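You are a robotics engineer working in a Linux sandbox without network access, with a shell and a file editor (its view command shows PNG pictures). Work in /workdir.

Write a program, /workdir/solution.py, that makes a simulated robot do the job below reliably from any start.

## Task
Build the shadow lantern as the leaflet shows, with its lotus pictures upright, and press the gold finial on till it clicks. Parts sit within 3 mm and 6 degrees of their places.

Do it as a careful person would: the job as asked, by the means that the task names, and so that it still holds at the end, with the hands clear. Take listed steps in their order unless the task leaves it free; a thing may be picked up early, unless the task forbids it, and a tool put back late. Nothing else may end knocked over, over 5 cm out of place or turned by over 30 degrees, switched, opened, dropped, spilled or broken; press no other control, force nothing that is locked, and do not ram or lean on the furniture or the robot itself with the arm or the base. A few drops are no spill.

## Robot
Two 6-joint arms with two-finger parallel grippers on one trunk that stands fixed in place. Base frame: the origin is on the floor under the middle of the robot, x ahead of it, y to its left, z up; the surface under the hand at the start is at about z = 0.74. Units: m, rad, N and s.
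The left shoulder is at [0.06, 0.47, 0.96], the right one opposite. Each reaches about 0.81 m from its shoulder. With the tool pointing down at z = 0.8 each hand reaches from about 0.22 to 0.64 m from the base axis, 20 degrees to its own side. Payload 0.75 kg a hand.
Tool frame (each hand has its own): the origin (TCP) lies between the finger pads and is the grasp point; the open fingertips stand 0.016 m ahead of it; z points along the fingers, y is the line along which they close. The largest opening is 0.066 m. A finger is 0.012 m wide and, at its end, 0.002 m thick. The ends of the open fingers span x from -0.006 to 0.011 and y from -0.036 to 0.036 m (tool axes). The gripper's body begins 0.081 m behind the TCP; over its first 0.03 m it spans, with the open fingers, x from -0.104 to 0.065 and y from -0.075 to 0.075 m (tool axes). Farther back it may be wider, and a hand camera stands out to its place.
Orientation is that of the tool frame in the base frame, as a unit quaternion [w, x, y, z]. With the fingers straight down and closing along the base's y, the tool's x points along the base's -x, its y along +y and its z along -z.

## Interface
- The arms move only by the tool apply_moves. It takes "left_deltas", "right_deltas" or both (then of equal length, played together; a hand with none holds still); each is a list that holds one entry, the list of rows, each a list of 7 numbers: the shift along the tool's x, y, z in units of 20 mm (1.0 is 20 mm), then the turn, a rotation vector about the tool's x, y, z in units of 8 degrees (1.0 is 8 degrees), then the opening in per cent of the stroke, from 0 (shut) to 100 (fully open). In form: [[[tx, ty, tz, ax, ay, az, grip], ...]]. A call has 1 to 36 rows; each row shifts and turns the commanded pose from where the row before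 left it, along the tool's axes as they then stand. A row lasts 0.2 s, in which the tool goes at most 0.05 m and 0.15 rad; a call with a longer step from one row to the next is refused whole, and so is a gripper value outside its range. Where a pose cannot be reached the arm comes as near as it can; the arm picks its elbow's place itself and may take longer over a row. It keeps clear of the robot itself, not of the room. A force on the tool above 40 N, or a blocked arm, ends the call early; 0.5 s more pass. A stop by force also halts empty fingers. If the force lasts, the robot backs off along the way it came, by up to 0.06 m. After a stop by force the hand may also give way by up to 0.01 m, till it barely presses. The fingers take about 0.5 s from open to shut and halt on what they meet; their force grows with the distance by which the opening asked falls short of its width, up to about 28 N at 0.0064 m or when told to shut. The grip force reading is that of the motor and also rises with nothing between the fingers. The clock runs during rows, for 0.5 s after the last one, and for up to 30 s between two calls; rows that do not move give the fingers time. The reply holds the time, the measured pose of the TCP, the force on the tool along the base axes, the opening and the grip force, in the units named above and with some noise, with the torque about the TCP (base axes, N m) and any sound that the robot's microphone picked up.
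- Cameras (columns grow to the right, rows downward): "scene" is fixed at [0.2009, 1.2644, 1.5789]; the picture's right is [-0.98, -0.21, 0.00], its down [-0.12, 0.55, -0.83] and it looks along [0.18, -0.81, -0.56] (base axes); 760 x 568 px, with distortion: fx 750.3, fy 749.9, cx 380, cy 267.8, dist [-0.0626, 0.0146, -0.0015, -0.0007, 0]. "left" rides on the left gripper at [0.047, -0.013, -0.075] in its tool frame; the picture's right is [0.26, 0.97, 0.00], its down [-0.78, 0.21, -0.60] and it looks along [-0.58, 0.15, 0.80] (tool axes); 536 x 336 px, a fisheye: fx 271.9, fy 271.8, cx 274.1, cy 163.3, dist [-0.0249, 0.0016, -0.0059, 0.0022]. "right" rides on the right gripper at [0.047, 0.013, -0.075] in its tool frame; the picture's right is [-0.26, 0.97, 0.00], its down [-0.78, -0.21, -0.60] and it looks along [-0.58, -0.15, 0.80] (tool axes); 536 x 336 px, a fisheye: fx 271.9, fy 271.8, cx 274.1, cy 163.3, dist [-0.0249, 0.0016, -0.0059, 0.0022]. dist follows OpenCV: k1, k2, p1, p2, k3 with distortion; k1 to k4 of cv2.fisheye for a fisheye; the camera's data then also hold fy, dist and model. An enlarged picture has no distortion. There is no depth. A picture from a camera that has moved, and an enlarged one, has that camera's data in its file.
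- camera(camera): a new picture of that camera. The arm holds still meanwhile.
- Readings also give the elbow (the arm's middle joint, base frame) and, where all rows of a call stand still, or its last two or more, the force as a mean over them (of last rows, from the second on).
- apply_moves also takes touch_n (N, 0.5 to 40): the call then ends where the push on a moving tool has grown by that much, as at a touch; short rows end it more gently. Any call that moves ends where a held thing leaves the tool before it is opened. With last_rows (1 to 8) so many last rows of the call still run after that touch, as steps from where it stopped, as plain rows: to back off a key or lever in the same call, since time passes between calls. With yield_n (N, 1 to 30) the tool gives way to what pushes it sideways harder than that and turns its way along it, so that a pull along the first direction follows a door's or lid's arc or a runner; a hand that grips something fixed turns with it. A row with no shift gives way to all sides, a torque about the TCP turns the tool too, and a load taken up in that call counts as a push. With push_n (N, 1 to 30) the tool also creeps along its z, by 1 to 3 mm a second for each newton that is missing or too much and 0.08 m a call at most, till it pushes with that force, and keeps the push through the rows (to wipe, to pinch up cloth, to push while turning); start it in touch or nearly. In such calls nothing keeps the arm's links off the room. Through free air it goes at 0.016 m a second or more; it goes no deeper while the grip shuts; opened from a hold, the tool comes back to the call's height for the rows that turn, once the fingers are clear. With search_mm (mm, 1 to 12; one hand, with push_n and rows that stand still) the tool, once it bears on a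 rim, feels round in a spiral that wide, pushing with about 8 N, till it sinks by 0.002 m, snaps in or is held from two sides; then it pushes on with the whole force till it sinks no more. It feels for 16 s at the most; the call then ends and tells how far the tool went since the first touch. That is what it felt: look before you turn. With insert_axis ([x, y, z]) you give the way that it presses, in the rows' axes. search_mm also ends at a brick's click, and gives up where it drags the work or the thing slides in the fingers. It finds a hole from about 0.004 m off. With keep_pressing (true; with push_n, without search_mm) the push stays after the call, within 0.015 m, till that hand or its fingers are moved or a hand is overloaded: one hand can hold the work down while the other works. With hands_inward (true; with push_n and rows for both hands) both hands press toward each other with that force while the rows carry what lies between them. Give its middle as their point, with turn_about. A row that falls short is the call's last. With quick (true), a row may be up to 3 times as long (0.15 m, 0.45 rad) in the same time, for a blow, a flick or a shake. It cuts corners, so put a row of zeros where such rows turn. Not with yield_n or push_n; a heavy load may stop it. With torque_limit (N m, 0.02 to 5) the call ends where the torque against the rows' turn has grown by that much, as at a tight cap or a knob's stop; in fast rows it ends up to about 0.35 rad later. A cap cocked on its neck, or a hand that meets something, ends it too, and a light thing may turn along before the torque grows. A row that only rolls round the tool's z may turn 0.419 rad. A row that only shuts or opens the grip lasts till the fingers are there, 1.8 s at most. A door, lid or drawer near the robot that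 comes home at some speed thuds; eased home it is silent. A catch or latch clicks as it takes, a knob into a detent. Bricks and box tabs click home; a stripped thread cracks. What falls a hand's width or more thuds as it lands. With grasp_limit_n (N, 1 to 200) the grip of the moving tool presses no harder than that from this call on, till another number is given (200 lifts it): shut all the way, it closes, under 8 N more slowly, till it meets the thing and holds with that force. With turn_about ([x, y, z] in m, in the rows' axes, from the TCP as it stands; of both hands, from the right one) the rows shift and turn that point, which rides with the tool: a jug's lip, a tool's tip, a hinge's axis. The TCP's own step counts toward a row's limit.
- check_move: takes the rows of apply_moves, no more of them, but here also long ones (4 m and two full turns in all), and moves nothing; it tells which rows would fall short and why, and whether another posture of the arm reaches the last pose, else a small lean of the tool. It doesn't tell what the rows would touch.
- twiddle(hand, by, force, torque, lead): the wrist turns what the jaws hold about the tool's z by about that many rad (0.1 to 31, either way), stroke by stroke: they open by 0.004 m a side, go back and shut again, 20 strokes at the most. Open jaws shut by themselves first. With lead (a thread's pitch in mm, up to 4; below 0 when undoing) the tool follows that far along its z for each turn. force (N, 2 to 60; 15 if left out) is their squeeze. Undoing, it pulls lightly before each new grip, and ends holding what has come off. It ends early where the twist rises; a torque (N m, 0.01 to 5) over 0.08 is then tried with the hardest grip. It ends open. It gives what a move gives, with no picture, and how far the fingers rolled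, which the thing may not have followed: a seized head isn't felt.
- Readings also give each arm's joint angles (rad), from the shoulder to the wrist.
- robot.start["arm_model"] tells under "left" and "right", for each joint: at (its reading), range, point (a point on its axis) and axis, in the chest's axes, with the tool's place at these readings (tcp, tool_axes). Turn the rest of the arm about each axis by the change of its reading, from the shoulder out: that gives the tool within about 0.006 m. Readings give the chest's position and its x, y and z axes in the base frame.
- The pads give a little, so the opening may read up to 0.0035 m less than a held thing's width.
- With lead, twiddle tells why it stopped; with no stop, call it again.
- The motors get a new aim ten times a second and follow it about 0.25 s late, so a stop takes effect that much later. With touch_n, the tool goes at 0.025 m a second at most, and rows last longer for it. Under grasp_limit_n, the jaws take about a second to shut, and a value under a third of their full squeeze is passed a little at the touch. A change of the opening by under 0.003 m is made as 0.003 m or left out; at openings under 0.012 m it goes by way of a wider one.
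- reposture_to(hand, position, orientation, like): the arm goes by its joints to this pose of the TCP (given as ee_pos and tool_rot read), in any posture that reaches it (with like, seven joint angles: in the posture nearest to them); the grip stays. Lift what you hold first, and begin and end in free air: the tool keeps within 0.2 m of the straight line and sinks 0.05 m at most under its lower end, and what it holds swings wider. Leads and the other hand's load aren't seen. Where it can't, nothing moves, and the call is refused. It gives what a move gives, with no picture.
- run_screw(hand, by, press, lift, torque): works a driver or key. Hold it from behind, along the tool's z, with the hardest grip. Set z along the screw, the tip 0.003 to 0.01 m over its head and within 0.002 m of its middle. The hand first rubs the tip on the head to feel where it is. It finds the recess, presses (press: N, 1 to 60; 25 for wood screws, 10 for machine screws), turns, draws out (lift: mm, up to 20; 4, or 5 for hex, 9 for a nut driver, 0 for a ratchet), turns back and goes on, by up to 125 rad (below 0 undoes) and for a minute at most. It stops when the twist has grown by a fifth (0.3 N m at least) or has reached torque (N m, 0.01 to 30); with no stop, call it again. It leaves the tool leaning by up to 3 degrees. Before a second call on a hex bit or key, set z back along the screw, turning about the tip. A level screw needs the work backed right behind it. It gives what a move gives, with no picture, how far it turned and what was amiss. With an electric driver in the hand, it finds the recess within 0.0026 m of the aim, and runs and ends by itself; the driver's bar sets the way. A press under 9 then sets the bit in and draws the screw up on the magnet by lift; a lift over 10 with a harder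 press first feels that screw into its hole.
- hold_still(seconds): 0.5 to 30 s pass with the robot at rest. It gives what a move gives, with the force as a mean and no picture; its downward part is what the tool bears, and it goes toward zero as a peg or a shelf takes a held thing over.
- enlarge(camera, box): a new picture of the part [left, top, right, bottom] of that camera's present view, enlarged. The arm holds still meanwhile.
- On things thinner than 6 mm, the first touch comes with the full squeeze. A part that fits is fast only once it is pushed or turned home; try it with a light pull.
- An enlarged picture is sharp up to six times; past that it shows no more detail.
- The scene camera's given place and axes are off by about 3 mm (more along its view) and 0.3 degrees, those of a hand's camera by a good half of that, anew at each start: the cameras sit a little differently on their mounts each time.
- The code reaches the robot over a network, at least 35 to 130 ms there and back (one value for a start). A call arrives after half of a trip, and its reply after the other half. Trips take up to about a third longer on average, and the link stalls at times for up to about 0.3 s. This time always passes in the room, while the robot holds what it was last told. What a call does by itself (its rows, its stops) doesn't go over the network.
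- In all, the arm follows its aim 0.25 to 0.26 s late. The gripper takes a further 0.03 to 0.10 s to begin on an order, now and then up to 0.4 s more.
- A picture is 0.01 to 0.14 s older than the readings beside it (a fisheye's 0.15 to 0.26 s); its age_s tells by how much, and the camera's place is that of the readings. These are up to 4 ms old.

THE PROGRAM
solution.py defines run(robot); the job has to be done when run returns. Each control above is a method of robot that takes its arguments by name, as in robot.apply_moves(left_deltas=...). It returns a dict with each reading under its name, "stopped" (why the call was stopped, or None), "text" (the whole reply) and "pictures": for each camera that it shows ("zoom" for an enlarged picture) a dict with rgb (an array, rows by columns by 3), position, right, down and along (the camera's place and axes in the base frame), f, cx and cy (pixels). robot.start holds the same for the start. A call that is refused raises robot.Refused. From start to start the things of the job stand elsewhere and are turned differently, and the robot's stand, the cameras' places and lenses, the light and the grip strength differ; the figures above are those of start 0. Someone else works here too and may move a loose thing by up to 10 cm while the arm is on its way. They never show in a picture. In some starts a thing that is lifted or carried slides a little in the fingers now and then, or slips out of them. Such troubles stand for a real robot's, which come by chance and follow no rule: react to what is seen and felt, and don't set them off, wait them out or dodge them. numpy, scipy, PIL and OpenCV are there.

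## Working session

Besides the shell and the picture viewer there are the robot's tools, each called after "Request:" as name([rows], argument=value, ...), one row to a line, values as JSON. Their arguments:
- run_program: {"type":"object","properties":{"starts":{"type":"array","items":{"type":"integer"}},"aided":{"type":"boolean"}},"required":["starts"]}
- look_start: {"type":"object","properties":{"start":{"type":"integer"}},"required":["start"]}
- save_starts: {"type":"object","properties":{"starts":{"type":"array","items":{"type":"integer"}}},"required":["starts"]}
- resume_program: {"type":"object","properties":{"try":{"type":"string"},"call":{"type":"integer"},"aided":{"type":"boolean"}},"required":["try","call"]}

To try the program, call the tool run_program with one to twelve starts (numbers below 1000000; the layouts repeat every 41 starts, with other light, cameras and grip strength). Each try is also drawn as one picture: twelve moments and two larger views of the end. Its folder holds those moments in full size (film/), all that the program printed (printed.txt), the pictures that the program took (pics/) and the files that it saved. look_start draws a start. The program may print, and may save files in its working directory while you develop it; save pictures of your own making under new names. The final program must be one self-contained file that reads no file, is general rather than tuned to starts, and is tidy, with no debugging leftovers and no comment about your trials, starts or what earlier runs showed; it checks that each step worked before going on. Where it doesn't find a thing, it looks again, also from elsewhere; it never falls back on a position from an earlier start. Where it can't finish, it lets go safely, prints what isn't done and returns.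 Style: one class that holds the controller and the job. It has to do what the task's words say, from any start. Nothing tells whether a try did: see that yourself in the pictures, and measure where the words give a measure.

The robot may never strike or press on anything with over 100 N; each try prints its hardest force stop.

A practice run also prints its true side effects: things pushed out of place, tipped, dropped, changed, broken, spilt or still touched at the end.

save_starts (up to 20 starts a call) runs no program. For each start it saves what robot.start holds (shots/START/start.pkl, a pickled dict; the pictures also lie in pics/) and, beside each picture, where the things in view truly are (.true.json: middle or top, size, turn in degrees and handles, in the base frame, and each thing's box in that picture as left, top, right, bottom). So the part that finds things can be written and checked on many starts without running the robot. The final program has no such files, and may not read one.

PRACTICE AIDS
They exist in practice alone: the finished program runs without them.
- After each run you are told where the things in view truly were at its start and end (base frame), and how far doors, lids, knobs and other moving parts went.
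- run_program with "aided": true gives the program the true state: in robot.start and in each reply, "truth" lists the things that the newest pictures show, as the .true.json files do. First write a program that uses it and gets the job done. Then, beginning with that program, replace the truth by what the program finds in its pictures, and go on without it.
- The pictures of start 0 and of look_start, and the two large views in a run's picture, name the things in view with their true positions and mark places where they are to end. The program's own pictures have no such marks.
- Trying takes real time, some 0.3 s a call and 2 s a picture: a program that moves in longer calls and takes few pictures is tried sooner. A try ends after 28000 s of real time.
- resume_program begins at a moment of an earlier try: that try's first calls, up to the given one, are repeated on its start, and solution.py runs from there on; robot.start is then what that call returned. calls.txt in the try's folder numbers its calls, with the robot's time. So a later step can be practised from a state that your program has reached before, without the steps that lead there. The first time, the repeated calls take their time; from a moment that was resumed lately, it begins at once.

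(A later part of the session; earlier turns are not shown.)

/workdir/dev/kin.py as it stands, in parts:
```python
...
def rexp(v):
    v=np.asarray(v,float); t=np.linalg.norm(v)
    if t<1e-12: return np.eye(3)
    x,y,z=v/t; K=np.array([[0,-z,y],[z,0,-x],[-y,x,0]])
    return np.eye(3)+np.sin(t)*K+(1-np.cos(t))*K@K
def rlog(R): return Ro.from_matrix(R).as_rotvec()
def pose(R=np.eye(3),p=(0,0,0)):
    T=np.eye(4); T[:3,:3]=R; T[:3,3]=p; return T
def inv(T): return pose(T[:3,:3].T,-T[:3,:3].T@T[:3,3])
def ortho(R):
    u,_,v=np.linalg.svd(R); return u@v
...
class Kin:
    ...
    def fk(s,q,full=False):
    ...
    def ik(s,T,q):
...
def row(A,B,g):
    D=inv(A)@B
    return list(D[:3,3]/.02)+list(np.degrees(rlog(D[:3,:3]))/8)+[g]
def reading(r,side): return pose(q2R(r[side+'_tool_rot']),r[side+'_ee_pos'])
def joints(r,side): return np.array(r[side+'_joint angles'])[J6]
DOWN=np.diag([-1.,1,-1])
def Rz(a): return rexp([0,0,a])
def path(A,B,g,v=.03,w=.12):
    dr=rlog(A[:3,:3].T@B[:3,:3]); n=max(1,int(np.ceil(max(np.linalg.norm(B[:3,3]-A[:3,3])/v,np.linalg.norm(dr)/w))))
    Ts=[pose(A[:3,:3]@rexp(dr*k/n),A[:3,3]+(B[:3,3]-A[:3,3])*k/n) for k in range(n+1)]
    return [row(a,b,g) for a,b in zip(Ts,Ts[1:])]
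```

View /workdir/tmp/m.png

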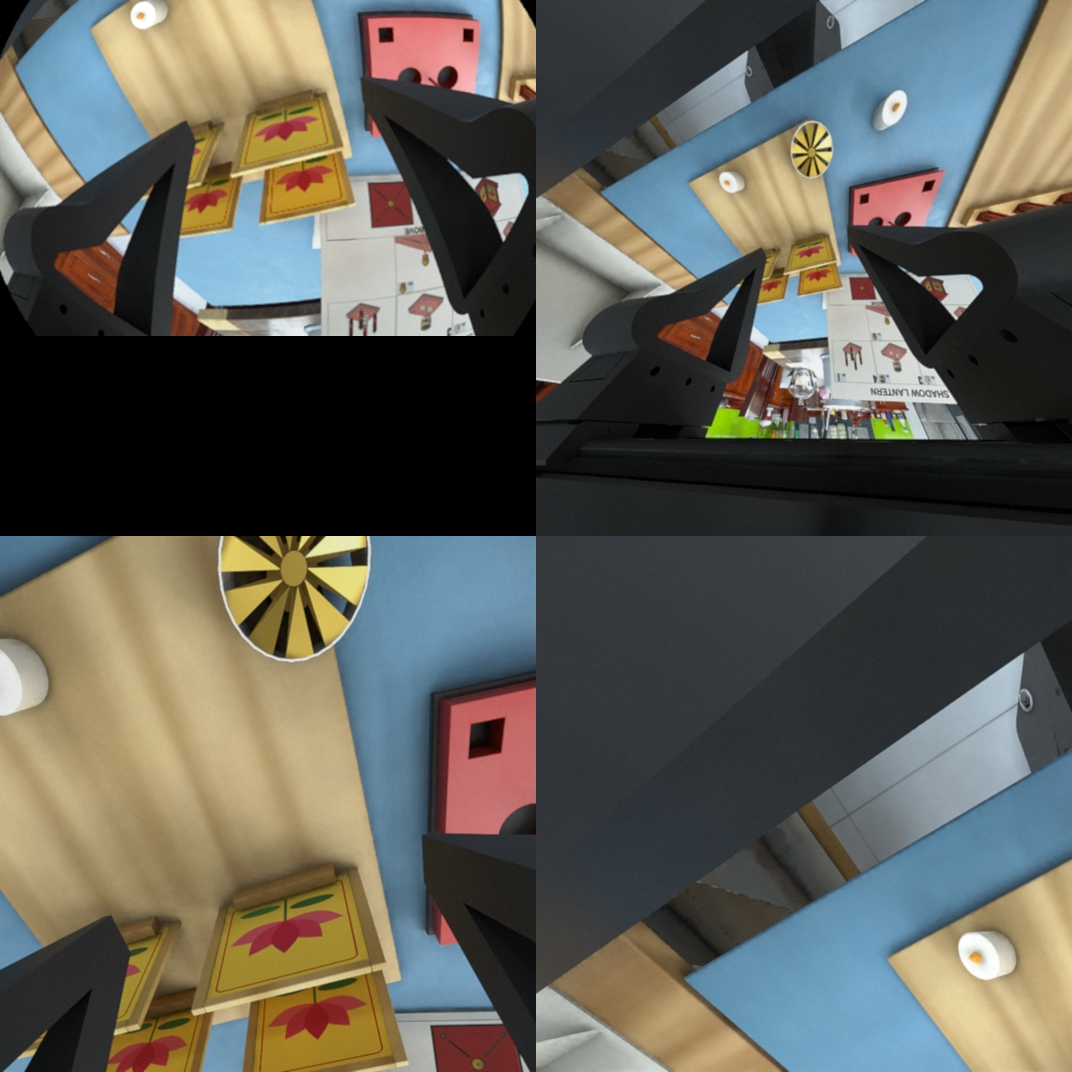

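```bash
cd /workdir
cat >> dev/kin.py <<'E'
def tool(az,pitch,flip=False,lean=0):
    R=Rz(az)@rexp([0,-pitch,0])@rexp([lean,0,0])@DOWN
    return R@Rz(np.pi) if flip else R
def campose(p): return pose(ortho(np.column_stack([p['right'],p['down'],p['along']])),p['position'])
def topix(p,x,y):
    r=np.hypot(x,y); d=p['dist']
    if p['model']=='fisheye':
        t=np.arctan(r); k=t*(1+d[0]*t**2+d[1]*t**4+d[2]*t**6+d[3]*t**8)/max(r,1e-9); u,v=x*k,y*k
    else:
        k=1+d[0]*r*r+d[1]*r**4; u=x*k+2*d[2]*x*y+d[3]*(r*r+2*x*x); v=y*k+d[2]*(r*r+2*y*y)+2*d[3]*x*y
    return p['f']*u+p['cx'],p['fy']*v+p['cy']
E
cat > solution.py <<'E'
import sys; sys.path.insert(0,'/workdir/dev')
from kin import *
import pickle
def run(robot):
    st=robot.start
    base=[t for t in st['truth'] if t['name']=='lantern base'][0]
    B=np.r_[base['centre'][:2],.77]
    K={s:Kin(st,s) for s in('left','right')}; cmd={s:reading(st,s) for s in K}; q={s:joints(st,s) for s in K}
    mount={s:inv(cmd[s])@campose(st['pictures'][s]) for s in K}
    L=[]
    def go(side,T,g=100):
        q1,e=K[side].ik(T,q[side]); q0,_=K[side].ik(cmd[side],q[side])
        n=int(np.ceil(np.abs(q1-q0).sum()/.1))+1
        Ts=[cmd[side]]+[K[side].fk(q0+(q1-q0)*k/n) for k in range(1,n+1)]
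        rows=[row(a,b,g) for a,b in zip(Ts,Ts[1:])]+[[0]*6+[g]]*2
        for i in range(0,len(rows),36): r=robot.apply_moves(**{side+'_deltas':[rows[i:i+36]]})
        cmd[side]=Ts[-1]; q[side]=joints(r,side); r.pop('truth',0); return r
    def zoom(cam,T,P,half):
        c=inv(T)@np.r_[P,1]; x,y=c[:2]/c[2]; h=half/c[2]; p=st['pictures'][cam]; H,W=p['rgb'].shape[:2]
        l=topix(p,x-h,y)[0]; r=topix(p,x+h,y)[0]; v=np.clip(topix(p,x,y)[1],8,H-8)
        z=robot.enlarge(camera=cam,box=[int(max(l,0)),int(v-8),int(min(r,W)),int(v+8)])['pictures']['zoom']
        return z
    rng=np.random.default_rng(0)
    S=campose(st['pictures']['scene'])
    go('right',pose(tool(0,0),[.33,-.45,1.05])); go('left',pose(tool(0,0),[.33,.45,1.05]))
    L.append(('scene',None,None,zoom('scene',S,B,.13)))
    for side,sg in(('left',1),('right',-1)):
        k=0
        while k<24:
            az=-sg*rng.uniform(-.3,1.7); pitch=rng.uniform(-.35,1.0); flip=rng.random()<.3
            R=tool(az,pitch,flip,rng.uniform(-.3,.3))
            d=(R@mount[side][:3,:3])@np.array([rng.uniform(-.2,.2),rng.uniform(-.7,-.35),1]); d/=np.linalg.norm(d)
            C=B-d*rng.uniform(.22,.36); T=pose(R,C-R@mount[side][:3,3])
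            q1,e=K[side].ik(T,K[side].q0)
            if e>1e-5 or T[2,3]<.94 or T[0,3]>.48 or T[0,3]<.22 or np.any(q1<K[side].lim[:,0]+.1) or np.any(q1>K[side].lim[:,1]-.1) or q1[4]<.3 or abs(q1[3])>1.2 or q1[2]>2.7: continue
            q[side]=q1
            r=go(side,T); k+=1
            L.append((side,r,cmd[side],zoom(side,reading(r,side)@mount[side],B,.15)))
        go(side,pose(tool(0,0),[.33,sg*.45,1.05]))
    pickle.dump((st,L),open('log.pkl','wb'))
E
```

```text
(no output)
```

Request:
run_program(starts=[13], aided=true)

```text
start 13: the program ran to its end; ended at 374 s after 119 calls; force stops 0; side effects: none; picture: runs/008_start13/film.png
truly, at the start (base frame, m): lantern base middle [0.493, 0.073, 0.799], turned -99.0 degrees; lantern post middle [0.524, 0.445, 0.827], turned -87.0 degrees; lantern post middle [0.526, 0.385, 0.827], turned -87.0 degrees; lantern post middle [0.529, 0.325, 0.827], turned -87.0 degrees; lantern post middle [0.532, 0.265, 0.827], turned -87.0 degrees; lantern roof middle [0.416, 0.444, 0.776], turned -83.0 degrees; lotus panel middle [0.485, -0.107, 0.809], turned -86.0 degrees; lotus panel middle [0.494, -0.239, 0.809], turned -86.0 degrees; lotus panel middle [0.555, -0.103, 0.809], turned -86.0 degrees; lotus panel middle [0.564, -0.234, 0.809], turned -86.0 degrees; battery tea light middle [0.321, -0.024, 0.755], turned -175.0 degrees; battery tea light middle [0.316, -0.335, 0.764], turned 165.0 degrees; shadow drum middle [0.308, 0.05, 0.768], turned 90.0 degrees; lantern finial middle [0.305, 0.231, 0.761], turned 136.0 degrees; lantern panel board middle [0.447, -0.176, 0.753], turned -86.0 degrees; lantern post board middle [0.423, 0.35, 0.753], turned -87.0 degrees
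truly, at the end (base frame, m): lantern base middle [0.493, 0.073, 0.799], turned -99.0 degrees; lantern post middle [0.524, 0.445, 0.827], turned -87.0 degrees; lantern post middle [0.526, 0.385, 0.827], turned -87.0 degrees; lantern post middle [0.529, 0.325, 0.827], turned -87.0 degrees; lantern post middle [0.532, 0.265, 0.827], turned -87.0 degrees; lantern roof middle [0.416, 0.444, 0.776], turned -83.0 degrees; lotus panel middle [0.485, -0.107, 0.809], turned -86.0 degrees; lotus panel middle [0.494, -0.239, 0.809], turned -86.0 degrees; lotus panel middle [0.555, -0.103, 0.809], turned -86.0 degrees; lotus panel middle [0.564, -0.234, 0.809], turned -86.0 degrees; battery tea light middle [0.321, -0.024, 0.755], turned -175.0 degrees; battery tea light middle [0.316, -0.335, 0.764], turned 165.0 degrees; shadow drum middle [0.308, 0.05, 0.768], turned 90.0 degrees; lantern finial middle [0.305, 0.231, 0.761], turned 136.0 degrees; lantern post board middle [0.423, 0.35, 0.753], turned -87.0 degrees; cake box leaflet middle [0.38, -0.751, 0.873], turned 0.0 degrees
```

```bash
cd /workdir; cat > dev/vis.py <<'E'
import numpy as np, cv2
from scipy.spatial import ConvexHull
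from kin import *
RED,WOOD,WHITE,GOLD,DARK,BLUE,ANY=range(7)
def box(sx,sy,z0,z1,x=0,y=0):
    return np.array([[x+a*sx/2,y+b*sy/2,z] for a in(-1,1) for b in(-1,1) for z in(z0,z1)])
def ring(r,z,n=32,x=0,y=0,a0=0):
    a=np.arange(n)*2*np.pi/n+a0
    return np.c_[x+r*np.cos(a),y+r*np.sin(a),np.full(n,z)]
def lathe(prof,n=32,x=0,y=0): return np.vstack([ring(r,z,n,x,y) for r,z in prof])
class Shape:
    def __init__(s): s.rows=[]; s.solids=[]; s.tags=[]
    def solid(s,pts,mat,tag='',crease=True,edges=True):
        h=ConvexHull(pts); eq=h.equations
        s.solids.append((np.unique(eq.round(6),axis=0),pts.mean(0),np.linalg.norm(pts-pts.mean(0),axis=1).max()))
        for i,(tri,nb) in enumerate(zip(h.simplices,h.neighbors)):
            for k in range(3):
                j=nb[k]; c=eq[i,:3]@eq[j,:3]
                if edges and j>i and c<1-1e-6:
                    s.rows.append(np.r_[pts[tri[k-1]],pts[tri[k-2]],eq[i,:3],eq[j,:3],eq[i,:3]+eq[j,:3],mat,1 if crease and c<.8 else 0]); s.tags.append(tag)
        return s
    def rim(s,pts,n,mat,tag=''):
        for a,b in zip(pts,np.roll(pts,1,0)):
            s.rows.append(np.r_[a,b,n,n,pts.mean(0)-(a+b)/2,mat,2]); s.tags.append(tag)
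        return s
class Node:
    def __init__(s,T,parent=None,shape=None): s.T=T; s.parent=parent; s.shape=shape
    def world(s): return s.T if s.parent is None else s.parent.world()@s.T
    def under(s,n): return s is n or (s.parent is not None and s.parent.under(n))
class View:
    def __init__(s,pic,node):
        s.node=node; s.rgb=pic['rgb']; s.f=pic['f']; s.c=np.array([pic['cx'],pic['cy']])
        s.img=cv2.GaussianBlur(s.rgb.astype(np.float32)/255,(0,0),.7); s.size=np.array(s.rgb.shape[1::-1])
    def cam(s,P):
        T=s.node.world(); return (P-T[:3,3])@T[:3,:3]
    def project(s,P):
        c=s.cam(P); return s.f*c[...,:2]/np.maximum(c[...,2:],1e-3)+s.c
    def at(s,uv,img=None):
        uv=uv.astype(np.float32)
        return cv2.remap(s.img if img is None else img,uv[...,0],uv[...,1],cv2.INTER_LINEAR,borderMode=cv2.BORDER_REPLICATE)
def xf(T,P): return P@T[:3,:3].T+T[:3,3]
def hidden(eye,P,bodies):
    out=np.zeros(len(P),bool)
    for b in bodies:
        Ti=inv(b.world()); e=xf(Ti,eye); D=xf(Ti,P)-e; L2=(D*D).sum(1)
        for eq,c,r in b.shape.solids:
            t=np.clip(D@(c-e)/L2,0,1); k=np.nonzero(~out&(((e+D*t[:,None]-c)**2).sum(1)<r*r))[0]
            if not len(k): continue
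            den=D[k]@eq[:,:3].T; num=-(eq[:,:3]@e+eq[:,3]+1e-4)
            t=num/np.where(np.abs(den)<1e-12,1e-12,den)
            out[k]=np.maximum(np.where(den<0,t,0).max(1),0)<np.minimum(np.where(den>=0,t,1).min(1),1)
    return out
def samples(view,body,others,step=6):
    E=np.array(body.shape.rows); T=body.world(); eye=view.node.world()[:3,3]; e=xf(inv(T),eye)
    d=e-E[:,:3]; d/=np.linalg.norm(d,axis=1)[:,None]
    c1=(E[:,6:9]*d).sum(1); c2=(E[:,9:12]*d).sum(1)
    sil=(c1>0)!=(c2>0); idx=np.nonzero(sil|((E[:,16]>0)&(c1>.1)&(c2>.1)))[0]; E=E[idx]; sil=sil[idx]
    L=np.minimum(np.linalg.norm(view.project(xf(T,E[:,:3]))-view.project(xf(T,E[:,3:6])),axis=1),1500)
    cum=np.r_[0,np.cumsum(L)]; s=np.arange(step/2,cum[-1],step); i=np.searchsorted(cum,s)-1
    t=((s-cum[i])/L[i])[:,None]; E=E[i]
    P=E[:,:3]*(1-t)+E[:,3:6]*t; W=xf(T,P); uv=view.project(W)
    D=E[:,3:6]-E[:,:3]; m=np.cross(P-e,D); m*=np.sign((m*E[:,12:15]).sum(1))[:,None]
    n=(m@T[:3,:3].T@view.node.world()[:3,:3])[:,:2]; n/=np.linalg.norm(n,axis=1)[:,None]+1e-12
    ok=(view.cam(W)[:,2]>.02)&np.all((uv>4)&(uv<view.size-5),1)
    ok[ok]=~hidden(eye,W[ok],others)
    return dict(P=P[ok],uv=uv[ok],n=n[ok],mat=E[ok,15].astype(int),kind=np.where(sil[i],0,E[:,16])[ok].astype(int),edge=idx[i][ok])
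def smooth(x,a,b): return np.clip((x-a)/(b-a),0,1)
def classes(c):
    hsv=cv2.cvtColor(c,cv2.COLOR_RGB2HSV); h=(hsv[...,0]+90)%360-90; s=hsv[...,1]; v=hsv[...,2]; lit=smooth(v,.06,.14)
    red=smooth(h,-45,-30)*smooth(h,24,14)*smooth(s,.18,.3)*lit
    warm=smooth(h,16,26)*smooth(h,80,65)*lit
    return np.stack([red,warm*smooth(s,.12,.22),smooth(s,.3,.18)*smooth(v,.25,.4),warm*smooth(s,.35,.55),smooth(v,.4,.25)*smooth(s*v,.12,.07),smooth(h,175,190)*smooth(h,240,225)*smooth(s,.15,.28)*lit,np.ones_like(v)],-1)
def match(view,S,R):
    s=np.arange(-R-3,R+4.); n=S['n']; t=n[:,::-1]*[1,-1]
    g=S['uv'][:,None]+n[:,None]*s[None,:,None]
    prof=sum(view.at(g+t[:,None]*k) for k in(-1.5,0,1.5))/3
    grad=np.linalg.norm(prof[:,4:-2]-prof[:,2:-4],axis=2)
    rel=grad/(.15+prof[:,3:-3].max(2))
    cl=np.take_along_axis(classes(prof),S['mat'][:,None,None],2)[...,0]
    inner=cl[:,1:-5]
    score=np.minimum(rel/.15,1)*(.1+.9*inner)*np.exp(-.5*(s[3:-3]/(.7*R))**2)
    darker=prof[:,5:-1].sum(2)<prof[:,1:-5].sum(2)
    score[(S['kind']==2)[:,None]&~darker]=0
    peak=np.zeros_like(score,bool); peak[:,1:-1]=(grad[:,1:-1]>=grad[:,:-2])&(grad[:,1:-1]>grad[:,2:])
    score*=peak; k=np.clip(score.argmax(1),1,score.shape[1]-2); i=np.arange(len(k))
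    a,b,c=grad[i,k-1],grad[i,k],grad[i,k+1]
    off=s[3:-3][k]+np.clip(.5*(a-c)/np.minimum(a-2*b+c,-1e-6),-.5,.5)
    w=np.minimum(rel[i,k]/.15,1)*(.1+.9*inner[i,k])*(score[i,k]>0)
    return off,np.where(w>.2,w,0)
def twist(T,d): return pose(rexp(d[3:])@T[:3,:3],T[:3,3]+d[:3])
def fit(pairs,free,others,ranges=(12,6,3,3),step=6):
    """pairs: (view, body); free: {node: six sigmas in the parent's axes}"""
    nodes=list(free); T0=[n.T.copy() for n in nodes]; info=np.concatenate([1/np.asarray(free[n],float)**2 for n in nodes])
    for R in ranges:
        M=[]
        for v,b in pairs:
            S=samples(v,b,others,step)
            if len(S['P'])<2: continue
            off,w=match(v,S,R); M.append((v,b,S,S['uv']+S['n']*off[:,None],w))
        for it in range(5):
            H=np.diag(info); g=-info*np.concatenate([np.r_[n.T[:3,3]-T[:3,3],rlog(n.T[:3,:3]@T[:3,:3].T)] for n,T in zip(nodes,T0)])
            for v,b,S,tgt,w in M:
                W=xf(b.world(),S['P']); c=v.cam(W); n=S['n']; r=((tgt-v.project(W))*n).sum(1); S['r']=r; S['w']=w
                G=(v.f/c[:,2:]*np.c_[n,-(n*c[:,:2]).sum(1)/c[:,2]])@v.node.world()[:3,:3].T
                J=np.zeros((len(r),len(info)))
                for k,nd in enumerate(nodes):
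                    sg=int(b.under(nd))-int(v.node.under(nd))
                    if sg:
                        A=np.eye(3) if nd.parent is None else nd.parent.world()[:3,:3]
                        J[:,6*k:6*k+6]=sg*np.c_[G@A,np.cross(W-nd.world()[:3,3],G)@A]
                sc=max(.6,R/3*.7**it); ww=w/(1+(r/sc)**2)**2/sc**2*.3
                H=H+J.T@(J*ww[:,None]); g=g+J.T@(ww*r)
            d=np.linalg.solve(H,g)
            for k,nd in enumerate(nodes): nd.T=twist(nd.T,d[6*k:6*k+6])
    return M,np.linalg.inv(H)
def good(S): return ((np.abs(S['r'])<1)&(S['w']>0)).mean()
def shift_search(view,bodies,others,R):
    Ss=[samples(view,b,others,8) for b in bodies]; S={k:np.concatenate([s[k] for s in Ss]) for k in Ss[0]}
    k=(S['kind']!=1)&(S['mat']!=ANY)
    if k.sum()<5: return np.zeros(2),0
    sub=max(1,R//16); cl=classes(cv2.GaussianBlur(view.img,(0,0),.6*sub))
    sh=np.stack(np.meshgrid(*[np.arange(-R,R+1,sub)]*2),-1).reshape(-1,2); tot=np.zeros(len(sh))
    for m in np.unique(S['mat'][k]):
        j=k&(S['mat']==m); im=np.ascontiguousarray(cl[...,m]); uv=S['uv'][j][:,None]+sh[None]; n=S['n'][j][:,None]*(1.5+1.5*sub)
        tot+=(view.at(uv-n,im)-view.at(uv+n,im)).sum(0)
    return sh[tot.argmax()],tot.max()/k.sum()
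def draw(view,M,scale=1):
    im=cv2.resize(view.rgb[...,::-1],None,fx=scale,fy=scale,interpolation=cv2.INTER_CUBIC)
    for v,b,S,tgt,w in M:
        if v is not view: continue
        for p,r,ww in zip(v.project(xf(b.world(),S['P'])),S['r'],w):
            cv2.circle(im,tuple(np.round(((p+.5)*scale-.5)*8).astype(int)),8,(0,255,0) if ww>0 and abs(r)<1 else (255,0,255),-1,cv2.LINE_AA,3)
    return im
E
cat > tmp/b.py <<'E'
import sys,glob; sys.path.insert(0,'dev')
from vis import *
import pickle
np.set_printoptions(precision=2,suppress=True,linewidth=250)
def mkbase(p):
    s=Shape().solid(box(p[0],p[0],0,p[1]),DARK,'plinth').solid(box(p[2],p[2],p[1],p[3]),RED,'top')
    for a in(-1,1):
        s.rim(ring(p[6],p[3],32,a*p[7],0),[0,0,1],RED,'round')
        for b in(-1,1): s.rim(ring(p[4]/2*2**.5,p[3],4,a*p[5],b*p[5],np.pi/4),[0,0,1],RED,'sq')
    return s
P0=np.array([.156,.006,.148,.028,.0175,.055,.0165,.0235])
if __name__=='__main__':
    st,L=pickle.load(open('runs/008_start13/log.pkl','rb'))
    ims=[]
    for side,r,cmd,pic in [L[0]]+L[1:49:10]:
        base=Node(pose(Rz(np.radians(-99)),[.493,.073,.74]),None,mkbase(P0)); cam=Node(campose(pic)); v=View(pic,cam)
        sh,sc=shift_search(v,[base],[base],48)
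        cam.T=cam.T@pose(rexp(np.array([sh[1],-sh[0],0])/v.f*(1 if side=='scene' else .75)))
        M,C=fit([(v,base)],{cam:[.01]*3+[.05]*3},[base],(20,12,6,3,3))
        print(side,sh,sc,good(M[0][2]))
        ims.append(cv2.resize(draw(v,M),(600,600 if side!='scene' else 448))); 
    ims[0]=np.vstack([ims[0],np.zeros((152,600,3),np.uint8)])
    cv2.imwrite('tmp/m.png',np.vstack([np.hstack(ims[:3]),np.hstack(ims[3:])]))
E
python3 tmp/b.py
```

```text
scene [0 9] 0.3056883020785892 0.2615933412604043
left [-45  15] 0.4896552226797412 0.5848303393213573
left [ 9 -9] 0.2958486636955581 0.7464285714285714
left [-12  12] 0.35014157027973186 0.5226860254083484
right [ 6 -6] 0.47930515546602936 0.751219512195122
right [-6 21] 0.5384723749191431 0.8781512605042017
```

View /workdir/tmp/m.png

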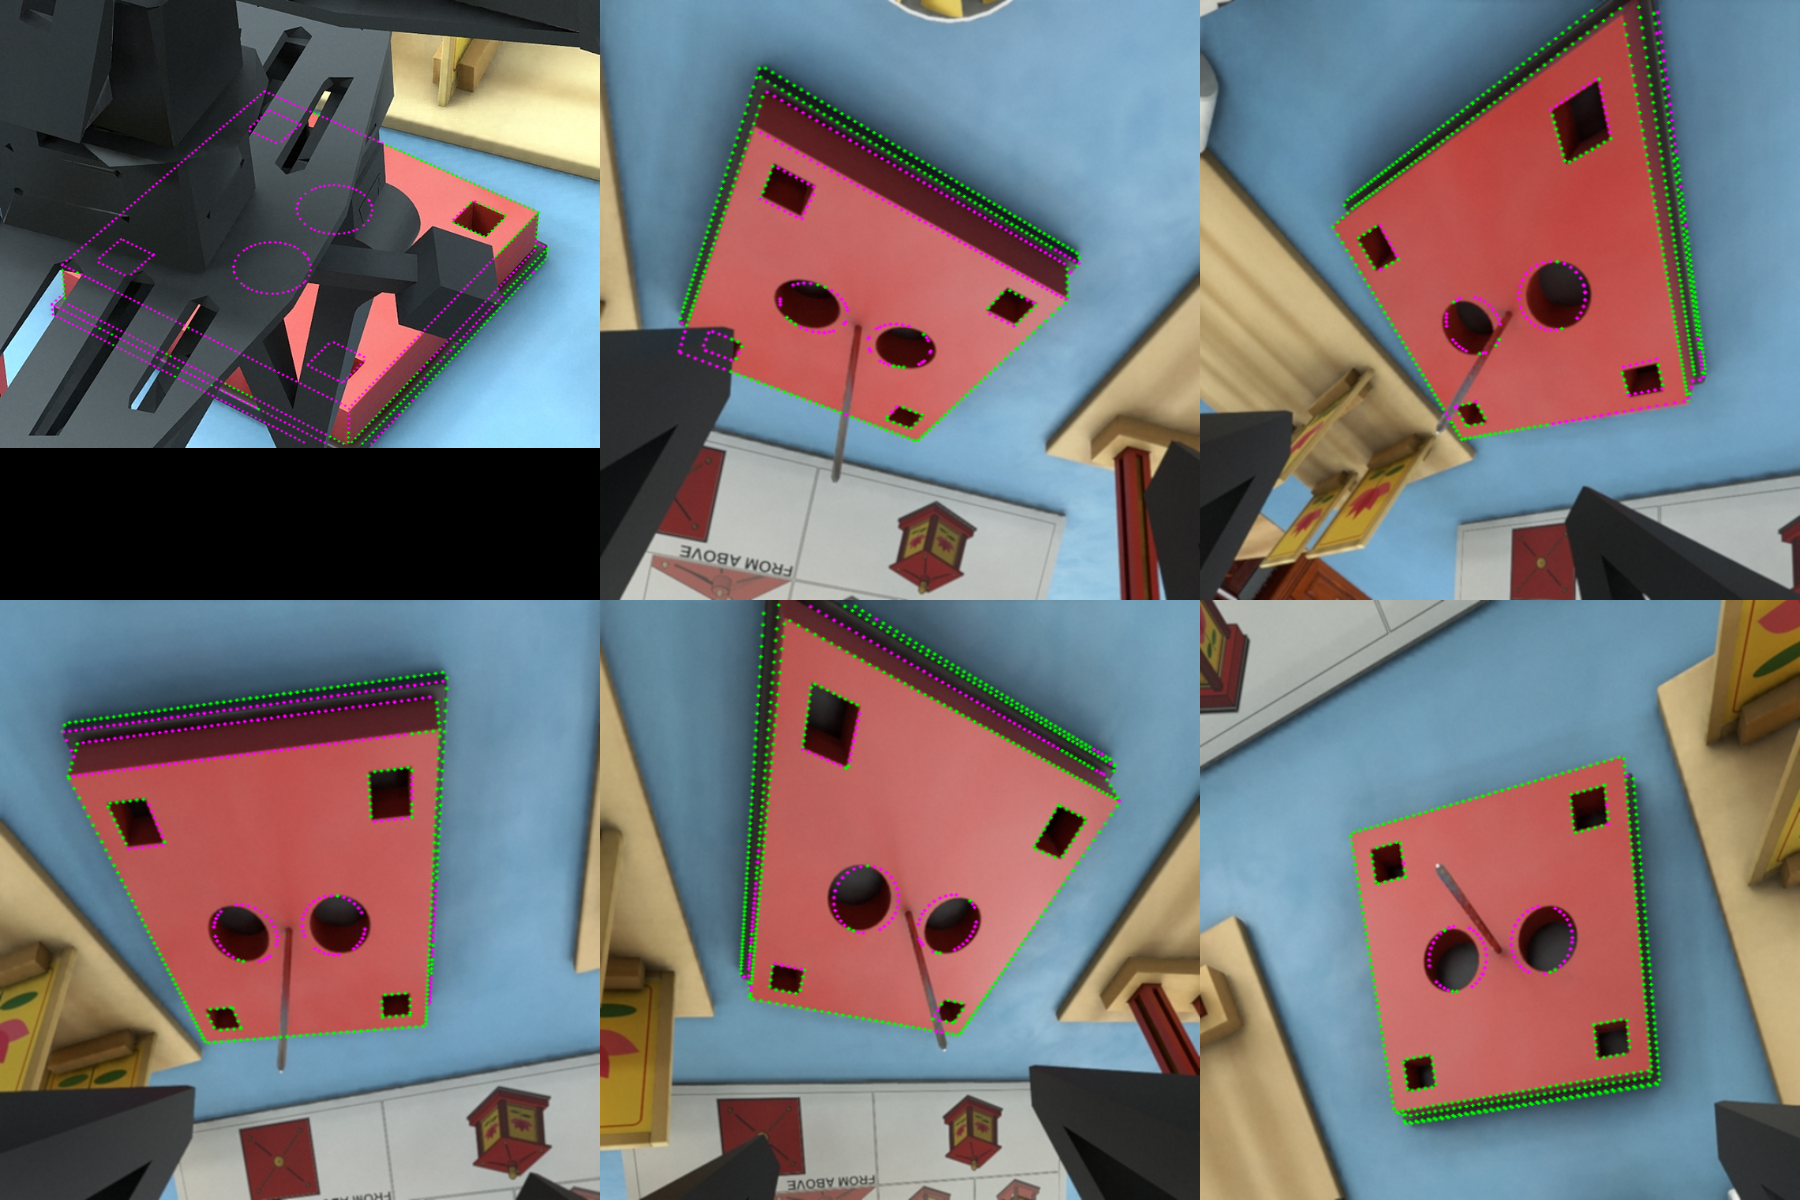

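```bash
cd /workdir; cat > dev/dims.py <<'E'
from vis import *
from scipy.spatial import cKDTree
def dimstep(mk,p,body_list,Ms,frees,fixed=()):
    """one Gauss-Newton step on shape parameters; Ms[i], frees[i] = matches and free nodes of each fit"""
    E0=np.array(mk(p).rows); mid=lambda E:(E[:,:3]+E[:,3:6])/2+E[:,12:15]*1e-4; dE=[]
    for k in range(len(p)):
        q=p.copy(); q[k]+=2e-5; E1=np.array(mk(q).rows); j=cKDTree(mid(E1)).query(mid(E0))[1]; E1=E1[j]
        sw=np.linalg.norm(E1[:,:3]-E0[:,:3],axis=1)>np.linalg.norm(E1[:,3:6]-E0[:,:3],axis=1)
        E1[sw,:6]=E1[sw][:,[3,4,5,0,1,2]]; D=(E1[:,:6]-E0[:,:6])/2e-5; D[np.abs(D).max(1)>10]=0; dE.append(D)
    H=np.eye(len(p))*1e4; g=np.zeros(len(p))
    for k in fixed: H[k,k]=1e20
    for M,free in zip(Ms,frees):
        nodes=list(free); n6=6*len(nodes); HH=np.zeros((n6+len(p),)*2); gg=np.zeros(len(HH))
        HH[:n6,:n6]=np.diag(np.concatenate([1/np.asarray(free[n],float)**2 for n in nodes]))
        for v,b,S,tgt,w in M:
            W=xf(b.world(),S['P']); c=v.cam(W); n=S['n']; r=((tgt-v.project(W))*n).sum(1)
            G=(v.f/c[:,2:]*np.c_[n,-(n*c[:,:2]).sum(1)/c[:,2]])@v.node.world()[:3,:3].T
            J=np.zeros((len(r),len(HH)))
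            for k,nd in enumerate(nodes):
                sg=int(b.under(nd))-int(v.node.under(nd))
                if sg:
                    A=np.eye(3) if nd.parent is None else nd.parent.world()[:3,:3]
                    J[:,6*k:6*k+6]=sg*np.c_[G@A,np.cross(W-nd.world()[:3,3],G)@A]
            if b in body_list:
                e=S['edge']; t=(np.linalg.norm(S['P']-E0[e,:3],axis=1)/np.linalg.norm(E0[e,3:6]-E0[e,:3],axis=1))[:,None]
                for k in range(len(p)): J[:,n6+k]=((G@b.world()[:3,:3])*(dE[k][e,:3]*(1-t)+dE[k][e,3:]*t)).sum(1)
            ww=w/(1+(r/1.5)**2)**2; HH+=J.T@(J*ww[:,None]); gg+=J.T@(ww*r)
        A=np.linalg.solve(HH[:n6,:n6],HH[:n6,n6:]); H+=HH[n6:,n6:]-HH[n6:,:n6]@A; g+=gg[n6:]-A.T@gg[:n6]
    return p+np.linalg.solve(H,g),np.sqrt(np.diag(np.linalg.inv(H)))
E
cat > tmp/c.py <<'E'
import sys,glob,time; sys.path.insert(0,'dev'); sys.path.insert(0,'tmp')
from dims import *
from b import *
st,L=pickle.load(open('runs/008_start13/log.pkl','rb'))
p=P0.copy(); p[7]=.026
base=Node(pose(Rz(np.radians(-99)),[.493,.073,.74]),None,mkbase(p)); V=[]
for side,r,cmd,pic in L[1:]:
    cam=Node(campose(pic)); v=View(pic,cam)
    sh,sc=shift_search(v,[base],[base],64)
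    cam.T=cam.T@pose(rexp(np.array([sh[1],-sh[0],0])/v.f*.75))
    t=time.time();M,C=fit([(v,base)],{cam:[.01]*3+[.05]*3},[base],(20,12,6,3)); V.append(v)
print(time.time()-t)
for it in range(6):
    Ms=[];F=[]
    for v in V:
        f={v.node:[.01]*3+[.05]*3}; M,C=fit([(v,base)],f,[base],(4,)); Ms.append(M);F.append(f)
    p,sd=dimstep(mkbase,p,[base],Ms,F,[0]); base.shape=mkbase(p); print(p*1e3,np.mean([good(M[0][2]) for M in Ms]))
print(np.array([good(M[0][2]) for M in Ms])); print(np.array([np.median(np.abs(M[0][2]['r'])) for M in Ms]))
pickle.dump([(side,r,cmd,campose(pic),v.node.T,good(M[0][2])) for (side,r,cmd,pic),v,M in zip(L[1:],V,Ms)],open('tmp/cal13.pkl','wb'))
E
python3 tmp/c.py
```

```text
0.019191265106201172
[156.     6.55 147.89  26.96  16.84  55.06  15.8   26.94] 0.7192140524209188
[156.     6.87 147.89  26.88  16.78  55.05  15.75  27.03] 0.8878914198473057
[156.     7.1  148.    26.99  16.79  55.09  15.76  27.05] 0.9008196303990529
[156.     7.23 148.08  27.07  16.8   55.11  15.77  27.06] 0.898948642102743
[156.     7.32 148.13  27.13  16.81  55.13  15.78  27.07] 0.8992371112705602
[156.     7.37 148.17  27.17  16.81  55.15  15.78  27.08] 0.9006065763993868
[0.89 0.81 0.76 0.89 0.89 0.86 0.83 0.96 0.97 0.88 0.97 0.86 0.86 0.83 0.88 0.9  0.99 0.92 0.95 0.88 0.96 0.81 0.99 0.82 0.94 0.77 0.9  0.82 0.99 0.97 0.81 0.98 0.99 0.95 0.86 0.9  0.97 0.99 0.88 0.9  0.91 0.75 0.96 0.86 0.98 0.99 0.95 0.89]
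[0.16 0.1  0.19 0.13 0.12 0.14 0.12 0.08 0.07 0.14 0.13 0.11 0.11 0.15 0.07 0.12 0.09 0.13 0.12 0.09 0.12 0.11 0.12 0.1  0.1  0.2  0.21 0.15 0.1  0.09 0.18 0.16 0.08 0.15 0.15 0.1  0.08 0.1  0.14 0.12 0.09 0.15 0.09 0.15 0.14 0.08 0.17 0.1 ]
```

```bash
cd /workdir
cat > tmp/d.py <<'E'
import sys; sys.path.insert(0,'dev')
from kin import *
import pickle
from scipy.optimize import least_squares
np.set_printoptions(precision=1,suppress=True,linewidth=250)
st=pickle.load(open('shots/13/start.pkl','rb')); D=pickle.load(open('tmp/cal13.pkl','rb'))
tw=lambda d: pose(rexp(d[3:]),d[:3])
err=lambda A,B: np.r_[A[:3,3]-B[:3,3],rlog(A[:3,:3]@B[:3,:3].T)]
for side in('left','right'):
    K=Kin(st,side); mount=inv(reading(st,side))@campose(st['pictures'][side]); rows=[]
    for s,r,cmd,Cr,Ct,g in D:
        if s!=side: continue
        Tr=Cr@inv(mount); q,_=K.ik(Tr,joints(r,side)); Tt=Ct@inv(mount); qt,_=K.ik(Tt,q); qc,_=K.ik(cmd,q)
        rows.append((q,Tr,Tt,qc))
        e=err(Tt,Tr)
        if side=='left': print(np.degrees(q).round(),'err mm',e[:3]*1e3,'deg',np.degrees(e[3:]),'tool',np.degrees(Tr[:3,:3].T@e[3:]),'dq',(qt-q)*1e3)
    def grav(q):
        T,J,P,A=K.fk(q,True)
        pts=[(1,(P[1]+P[2])/2,.8),(2,(P[2]+P[4])/2,.8),(4,(P[4]+P[5])/2,.4),(5,P[5]*.6+T[:3,3]*.4,.6)]
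        return np.array([sum(np.cross(c-P[j],[0,0,-9.8*m])@A[j] for k,c,m in pts if k>=j) for j in range(6)])
    G=np.array([grav(r[0]) for r in rows])
    for name in('off','off+grav','off+grav+sign','off+grav+dir'):
        def res(x,raw=False):
            out=[]
            for (q,Tr,Tt,qc),g in zip(rows,G):
                dq=x[:6].copy()
                if 'grav' in name: dq+=x[18:24]*g
                if 'sign' in name: dq+=x[24:30]*np.tanh(g/.05)
                if 'dir' in name: dq+=x[24:30]*np.tanh((qc-q)/.003)
                e=err(tw(x[12:18])@K.fk(q+dq)@tw(x[6:12]),Tt); out.append(e if raw else e/[.001,.001,.001,.003,.003,.003])
            if raw: return np.array(out)
            return np.r_[np.ravel(out),x[:6]/.05,x[6:9]/.002,x[9:12]/.004,x[12:15]/.001,x[15:17]/.001,x[17]/.01,x[18:]/.05]
        x=least_squares(res,np.zeros(30)).x; e=res(x,True)
        print(side,name,'rms mm',e[:,:3].std(0)*1e3,'mrad',e[:,3:].std(0)*1e3,'\n  off',x[:6]*1e3,'mount',x[6:12]*1e3,'g',x[18:24]*1e3,'s',x[24:]*1e3)
E
python3 tmp/d.py
```

```text
[ 73.  23.  82. -33.  74.  86.] err mm [ 3.3  9.3 -3. ] deg [-0.5  2.6  4.1] tool [-1.8  2.9 -3.4] dq [-28.9  -0.3  -5.7  51.2  25.   18.3]
[ 57.  39.  57. -23.  81.  44.] err mm [ 2.   6.8 -2.6] deg [-1.3  2.8  3.4] tool [ 1.   3.2 -3.2] dq [-27.5   5.6 -14.3  52.8  25.5  19.6]
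[ 67.   3. 116. -46.  50.  69.] err mm [ 4.2 10.4 -3.1] deg [-0.9  2.4  4.8] tool [-1.2  2.9 -4.4] dq [-30.6   1.3  -9.   56.2  23.9  13.8]
[ 52.  42.  48. -11.  89.   5.] err mm [ 1.7  4.2 -0.9] deg [-1.3  3.   3. ] tool [ 3.   1.7 -2.8] dq [-27.   14.3 -29.5  55.4  34.2  19.7]
[ 47.  13. 102. -12.  31.  37.] err mm [ 5.   7.4 -1.7] deg [-1.7  3.3  4. ] tool [-0.2  1.7 -5.2] dq [-27.5   5.2 -13.2  59.6  28.3  16.6]
[ 51.  23.  68. -15.  77.  23.] err mm [ 1.2  4.6 -2.1] deg [-1.5  3.1  3. ] tool [ 1.9  2.4 -3.4] dq [-27.1   8.7 -17.5  54.6  27.8  20.1]
[ 42.  12.  87.  -0.  57. -39.] err mm [ 0.3  2.5 -0.4] deg [-2.1  3.5  3. ] tool [ 2.5 -0.5 -4.4] dq [-24.2   7.2 -13.9  58.6  27.9  22.9]
[ 69.  32.  70. -40.  81.  94.] err mm [ 3.3 10.5 -3.7] deg [-1.   2.5  3.9] tool [-2.3  2.8 -3. ] dq [-28.8  -2.   -3.6  51.   22.5  18.7]
[ 64.  33.  61. -29.  88.  63.] err mm [ 1.9  7.  -2.9] deg [-1.   2.6  3.4] tool [-0.3  3.4 -2.8] dq [-27.3   4.7 -13.1  50.3  26.2  19.1]
[ 31.  22.  73.  17.  69. -11.] err mm [1.8 1.5 3.6] deg [-2.3  3.2  2.5] tool [ 2.7  0.4 -3.8] dq [-24.2  11.8 -23.1  54.3  32.5  28.1]
[ 29.  21.  91.  34.  51. -45.] err mm [4.3 1.  5.9] deg [-2.4  3.4  3.1] tool [ 2.1 -1.1 -4.6] dq [-23.3   9.1 -21.9  50.4  35.   35.7]
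[ 34.  21.  87.  21.  57. 134.] err mm [0.1 4.6 2.1] deg [-1.9  3.4  3.1] tool [-2.3  1.  -4.3] dq [-26.8  -0.4   1.   53.7  25.6  22.7]
[ 40.  17.  84.  13.  60. 143.] err mm [-0.2  5.3  0.8] deg [-1.7  3.6  3. ] tool [-2.6  0.4 -4.3] dq [-27.9  -0.   -0.2  55.9  27.4  21. ]
[ 24.  13.  88.  25.  63. 137.] err mm [-0.2  3.2  3.4] deg [-2.5  3.3  2.6] tool [-2.5  0.9 -4.1] dq [-26.4   3.7  -6.8  52.7  31.9  26.2]
[ 44.  31.  68.  -4.  69. 139.] err mm [-0.4  7.2 -0.8] deg [-1.5  3.2  3.3] tool [-2.9  0.6 -3.9] dq [-28.   -1.6   1.   54.8  24.3  20.8]
[ 47.  17.  82.  -5.  67. -27.] err mm [ 0.1  2.6 -0.1] deg [-1.6  3.4  3.3] tool [ 3.1 -0.1 -4. ] dq [-25.5   8.7 -17.9  58.4  30.7  21.7]
[ 56.  19.  85. -28.  61.  61.] err mm [ 2.5  8.2 -3. ] deg [-1.4  2.8  3.9] tool [-0.5  2.9 -4.1] dq [-28.4   3.7 -11.1  53.5  25.4  18.6]
[ 54.  11. 101. -23.  46.  44.] err mm [ 3.3  7.4 -2.4] deg [-1.4  3.   4.2] tool [ 0.1  2.4 -4.8] dq [-28.9   4.6 -12.1  58.5  26.1  15.7]
[ 34.   3. 112.  16.  40. -45.] err mm [1.5 1.4 1.9] deg [-2.3  3.3  3.6] tool [ 1.9 -0.5 -5.1] dq [-23.9   6.1 -13.8  56.4  30.4  25.6]
[ 41.  47.  27.   2. 103.  33.] err mm [2.2 4.6 1.2] deg [-1.5  3.   1.8] tool [ 1.9  2.6 -2. ] dq [-27.6  41.5 -82.3  55.6  62.2  24.2]
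[ 56.   7. 103. -33.  46.  40.] err mm [ 3.7  8.3 -3.5] deg [-1.5  2.9  4.2] tool [ 0.2  2.5 -4.7] dq [-28.3   4.6 -11.4  58.   23.6  16.2]
[40. 22. 82.  4. 58. 33.] err mm [2.1 4.2 0.5] deg [-1.9  3.1  3.4] tool [ 1.3  2.  -4.3] dq [-27.2   6.1 -12.1  54.2  25.4  22.1]
[ 40.   4. 110.  11.  29. 156.] err mm [ 1.4  6.6 -1.8] deg [-1.9  3.7  3.5] tool [-1.2 -0.8 -5.2] dq [-26.8  -0.   -0.7  57.8  28.   20.3]
[ 35.  17.  94.  21.  43. 125.] err mm [1.6 5.5 0.4] deg [-2.1  3.5  3.2] tool [-1.7  0.7 -4.9] dq [-27.    1.6  -1.2  54.7  25.9  22.4]
left off rms mm [0.2 0.2 0.2] mrad [0.9 1.  0.3] 
  off [-26.2  -1.3   1.2  54.1  23.6  27.4] mount [-2.1  0.  -0.2  0.4 -2.6 -0.2] g [0. 0. 0. 0. 0. 0.] s [0. 0. 0. 0. 0. 0.]
left off+grav rms mm [0.2 0.2 0.2] mrad [0.8 0.9 0.3] 
  off [-25.5   0.8   4.2  54.1  23.8  27.2] mount [-2.1  0.  -0.3  0.5 -2.5 -0.2] g [ 0.  -0.2 -0.9 -1.8 -0.2 -0. ] s [0. 0. 0. 0. 0. 0.]
left off+grav+sign rms mm [0.2 0.2 0.2] mrad [0.8 0.9 0.3] 
  off [-25.4   0.4   2.2  54.1  23.8  27.2] mount [-2.1  0.  -0.3  0.5 -2.5 -0.2] g [ 0.  -0.2 -1.  -2.3  0.1 -0. ] s [ 0.   0.4  2.2  0.2 -0.1 -0.4]
left off+grav+dir rms mm [0.2 0.2 0.2] mrad [0.8 0.9 0.3] 
  off [-25.6   0.6   4.   54.2  23.7  27.1] mount [-2.1  0.1 -0.3  0.5 -2.5 -0.2] g [ 0.  -0.1 -0.9 -1.9 -0.1 -0. ] s [-0.2 -0.1 -0.  -0.   0.1 -0.2]
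right off rms mm [0.3 0.3 0.4] mrad [0.9 1.3 0.3] 
  off [  5.4   6.   -1.  -36.1  11.1 -17.6] mount [ 1.4  0.8 -3.  -3.2 -0.6 -0.1] g [0. 0. 0. 0. 0. 0.] s [0. 0. 0. 0. 0. 0.]
right off+grav rms mm [0.3 0.2 0.4] mrad [0.9 1.2 0.4] 
  off [  5.9   6.3   9.4 -36.1  10.9 -17.6] mount [ 1.5  0.8 -3.1 -3.1 -0.2 -0.1] g [-0.  -0.  -2.5 -1.5  0.9 -0. ] s [0. 0. 0. 0. 0. 0.]
right off+grav+sign rms mm [0.3 0.3 0.4] mrad [0.9 1.2 0.4] 
  off [  5.9   3.2   4.2 -36.   10.6 -17.5] mount [ 1.5  0.8 -3.1 -3.  -0.1 -0.1] g [-0.  -0.  -2.3  0.2 -0.4 -0. ] s [-0.   3.2  4.2 -0.7  0.8 -0.7]
right off+grav+dir rms mm [0.2 0.2 0.4] mrad [1.  1.2 0.4] 
  off [  6.    6.2   7.6 -35.5  11.2 -18. ] mount [ 1.5  0.7 -3.1 -2.8 -0.  -0.1] g [ 0.   0.  -2.3 -2.1  1.5 -0. ] s [-0.   0.1  0.4 -0.4  0.8 -0.2]
```

```bash
cd /workdir
cat > tmp/a.py <<'E'
import sys,glob; sys.path.insert(0,'dev')
from kin import *
import pickle
np.set_printoptions(precision=1,suppress=True,linewidth=250)
st=pickle.load(open('shots/0/start.pkl','rb')); K=Kin(st,'left')
L=pickle.load(open('runs/006_start0/log.pkl','rb'))[0]
def an(K,side,items):
    X=[];Y=[]
    for T,r in items:
        q,_=K.ik(reading(r,side),joints(r,side)); qc,_=K.ik(T,q); J=K.fk(q,True)[1]
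        X.append(qc-q); Y.append(J.T@np.r_[r.get(side+'_mean force',r[side+'_contact_force']),r[side+'_moment']])
    X=np.array(X);Y=np.array(Y)
    print('lag mean',X.mean(0)*1e3,'sd',X.std(0)*1e3,'min',X.min(0)*1e3,'max',X.max(0)*1e3)
    print('tau sd*100',Y.std(0)*100)
    A=np.c_[X,np.ones(len(X))]; C=np.linalg.lstsq(A,Y,rcond=None)[0]; print(C[:6].T,'resid*100',(Y-A@C).std(0)*100)
    return X,Y
X,Y=an(K,'left',[(T,r) for t,T,r in L])
F=np.array([r['left_contact_force']+r['left_moment'] for t,T,r in L]); print(F[48:97:3]*[1,1,1,10,10,10])
st=pickle.load(open('shots/13/start.pkl','rb')); D=pickle.load(open('tmp/cal13.pkl','rb'))
for side in ('left','right'): an(Kin(st,side),side,[(c,r) for s,r,c,*_ in D if s==side])
E
python3 tmp/a.py
```

```text
lag mean [-3.3  1.  -6.4  6.   1.4 -7.8] sd [3.  5.5 3.7 2.2 3.9 3.6] min [-11.8 -21.5 -16.9  -0.8 -11.  -20.5] max [ 6.  15.2  4.3 14.  11.9  5.9]
tau sd*100 [25.  48.6 90.3 10.1 59.8  4.1]
[[ -18.2    0.     4.2   -5.2   -3.5    0.7]
 [   9.7  -22.4  -71.6   12.8  -79.7    9. ]
 [  16.2   59.7 -104.3   23.8 -183.2   32. ]
 [  -9.1    1.9    3.8   -4.7   -1.6   -0.8]
 [   9.4   63.1  -51.7   14.3 -116.4   21.5]
 [  -1.8    1.     1.4    0.3    0.5   -5.5]] resid*100 [24.2 33.1 57.   9.5 34.2  3.4]
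[[ 1.1  0.  -0.1  0.2  0.4  0. ]
 [-2.3  3.   0.3 -0.4 -0.4  0.2]
 [-1.7  1.6 -0.3 -0.9  0.1  0.5]
 [-2.8  3.8 -0.8 -0.5 -0.2 -0.2]
 [ 0.6  0.2  1.   0.1  0.9 -0.5]
 [-3.   2.3 -0.3  0.4  0.2 -0.4]
 [ 1.5 -1.8 -0.6  0.5  0.9 -0.9]
 [ 1.7 -1.  -2.4  0.2  0.5 -0.5]
 [ 0.4  0.  -3.1 -0.3 -0.7 -0.4]
 [ 2.8 -2.2 -2.1 -0.7 -0.6 -0.3]
 [ 1.3 -1.1 -2.4  0.1 -0.8 -0.3]
 [ 3.5 -4.7 -1.4  0.  -0.6 -0.6]
 [ 2.8 -2.  -2.  -0.4 -0.8 -0.6]
 [ 2.5 -2.8 -0.3 -0.1 -0.3 -0.6]
 [ 2.1 -2.1  1.2  0.5  0.4  0.1]
 [-3.5  4.6 -0.1 -0.2  0.  -0.2]
 [-2.5  3.4 -0.9 -0.6 -0.1 -0.5]]
lag mean [-1.  -7.2  2.2 -2.9 -3.5 -0.1] sd [ 4.5 10.4 11.1  4.3  5.5  6.7] min [ -7.3 -20.5 -16.4 -11.1 -24.  -16.9] max [ 6.4  9.7 39.7  4.4  7.7 10.2]
tau sd*100 [ 38.4  52.5 166.5  14.7 117.9   5.6]
[[ -14.5    0.5   26.   -27.2   29.5  -23.3]
 [  28.1  -26.1  -63.    -5.7  -90.1   -0.1]
 [  84.8   64.7 -138.9  -24.6 -276.3  -16.9]
 [ -14.3    2.2   -3.1   -4.9   -5.1   -1.8]
 [  50.8   63.3  -70.    -9.8 -185.3    0.6]
 [  -4.6    1.6    3.3   -3.7    6.5   -6.3]] resid*100 [32.1 42.  89.  12.6 61.2  3.3]
lag mean [-0.8 -9.9  0.5  1.7 -3.9  0. ] sd [ 4.6 13.4  8.5  3.8  5.4  5.5] min [ -9.  -27.8 -15.   -5.6 -13.2  -9.2] max [ 5.9  8.5 15.8 10.4  7.8  8.8]
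tau sd*100 [ 48.9  41.5 159.7   9.2 135.7   4.7]
[[  -4.4  -21.1  -29.2  -28.3  -30.4  -34.4]
 [ -28.9  -33.2  -86.    63.9  -64.    65.7]
 [ -13.6   46.6 -152.2  125.4 -151.4   91.9]
 [   1.1   -1.2   -1.3    2.4    3.2   -9.8]
 [ -22.4   61.   -76.   102.1  -93.9   81.4]
 [   0.2    0.2   -0.4    0.3   -0.7   -7.6]] resid*100 [37.7 29.1 60.9  6.2 47.5  2.5]
```

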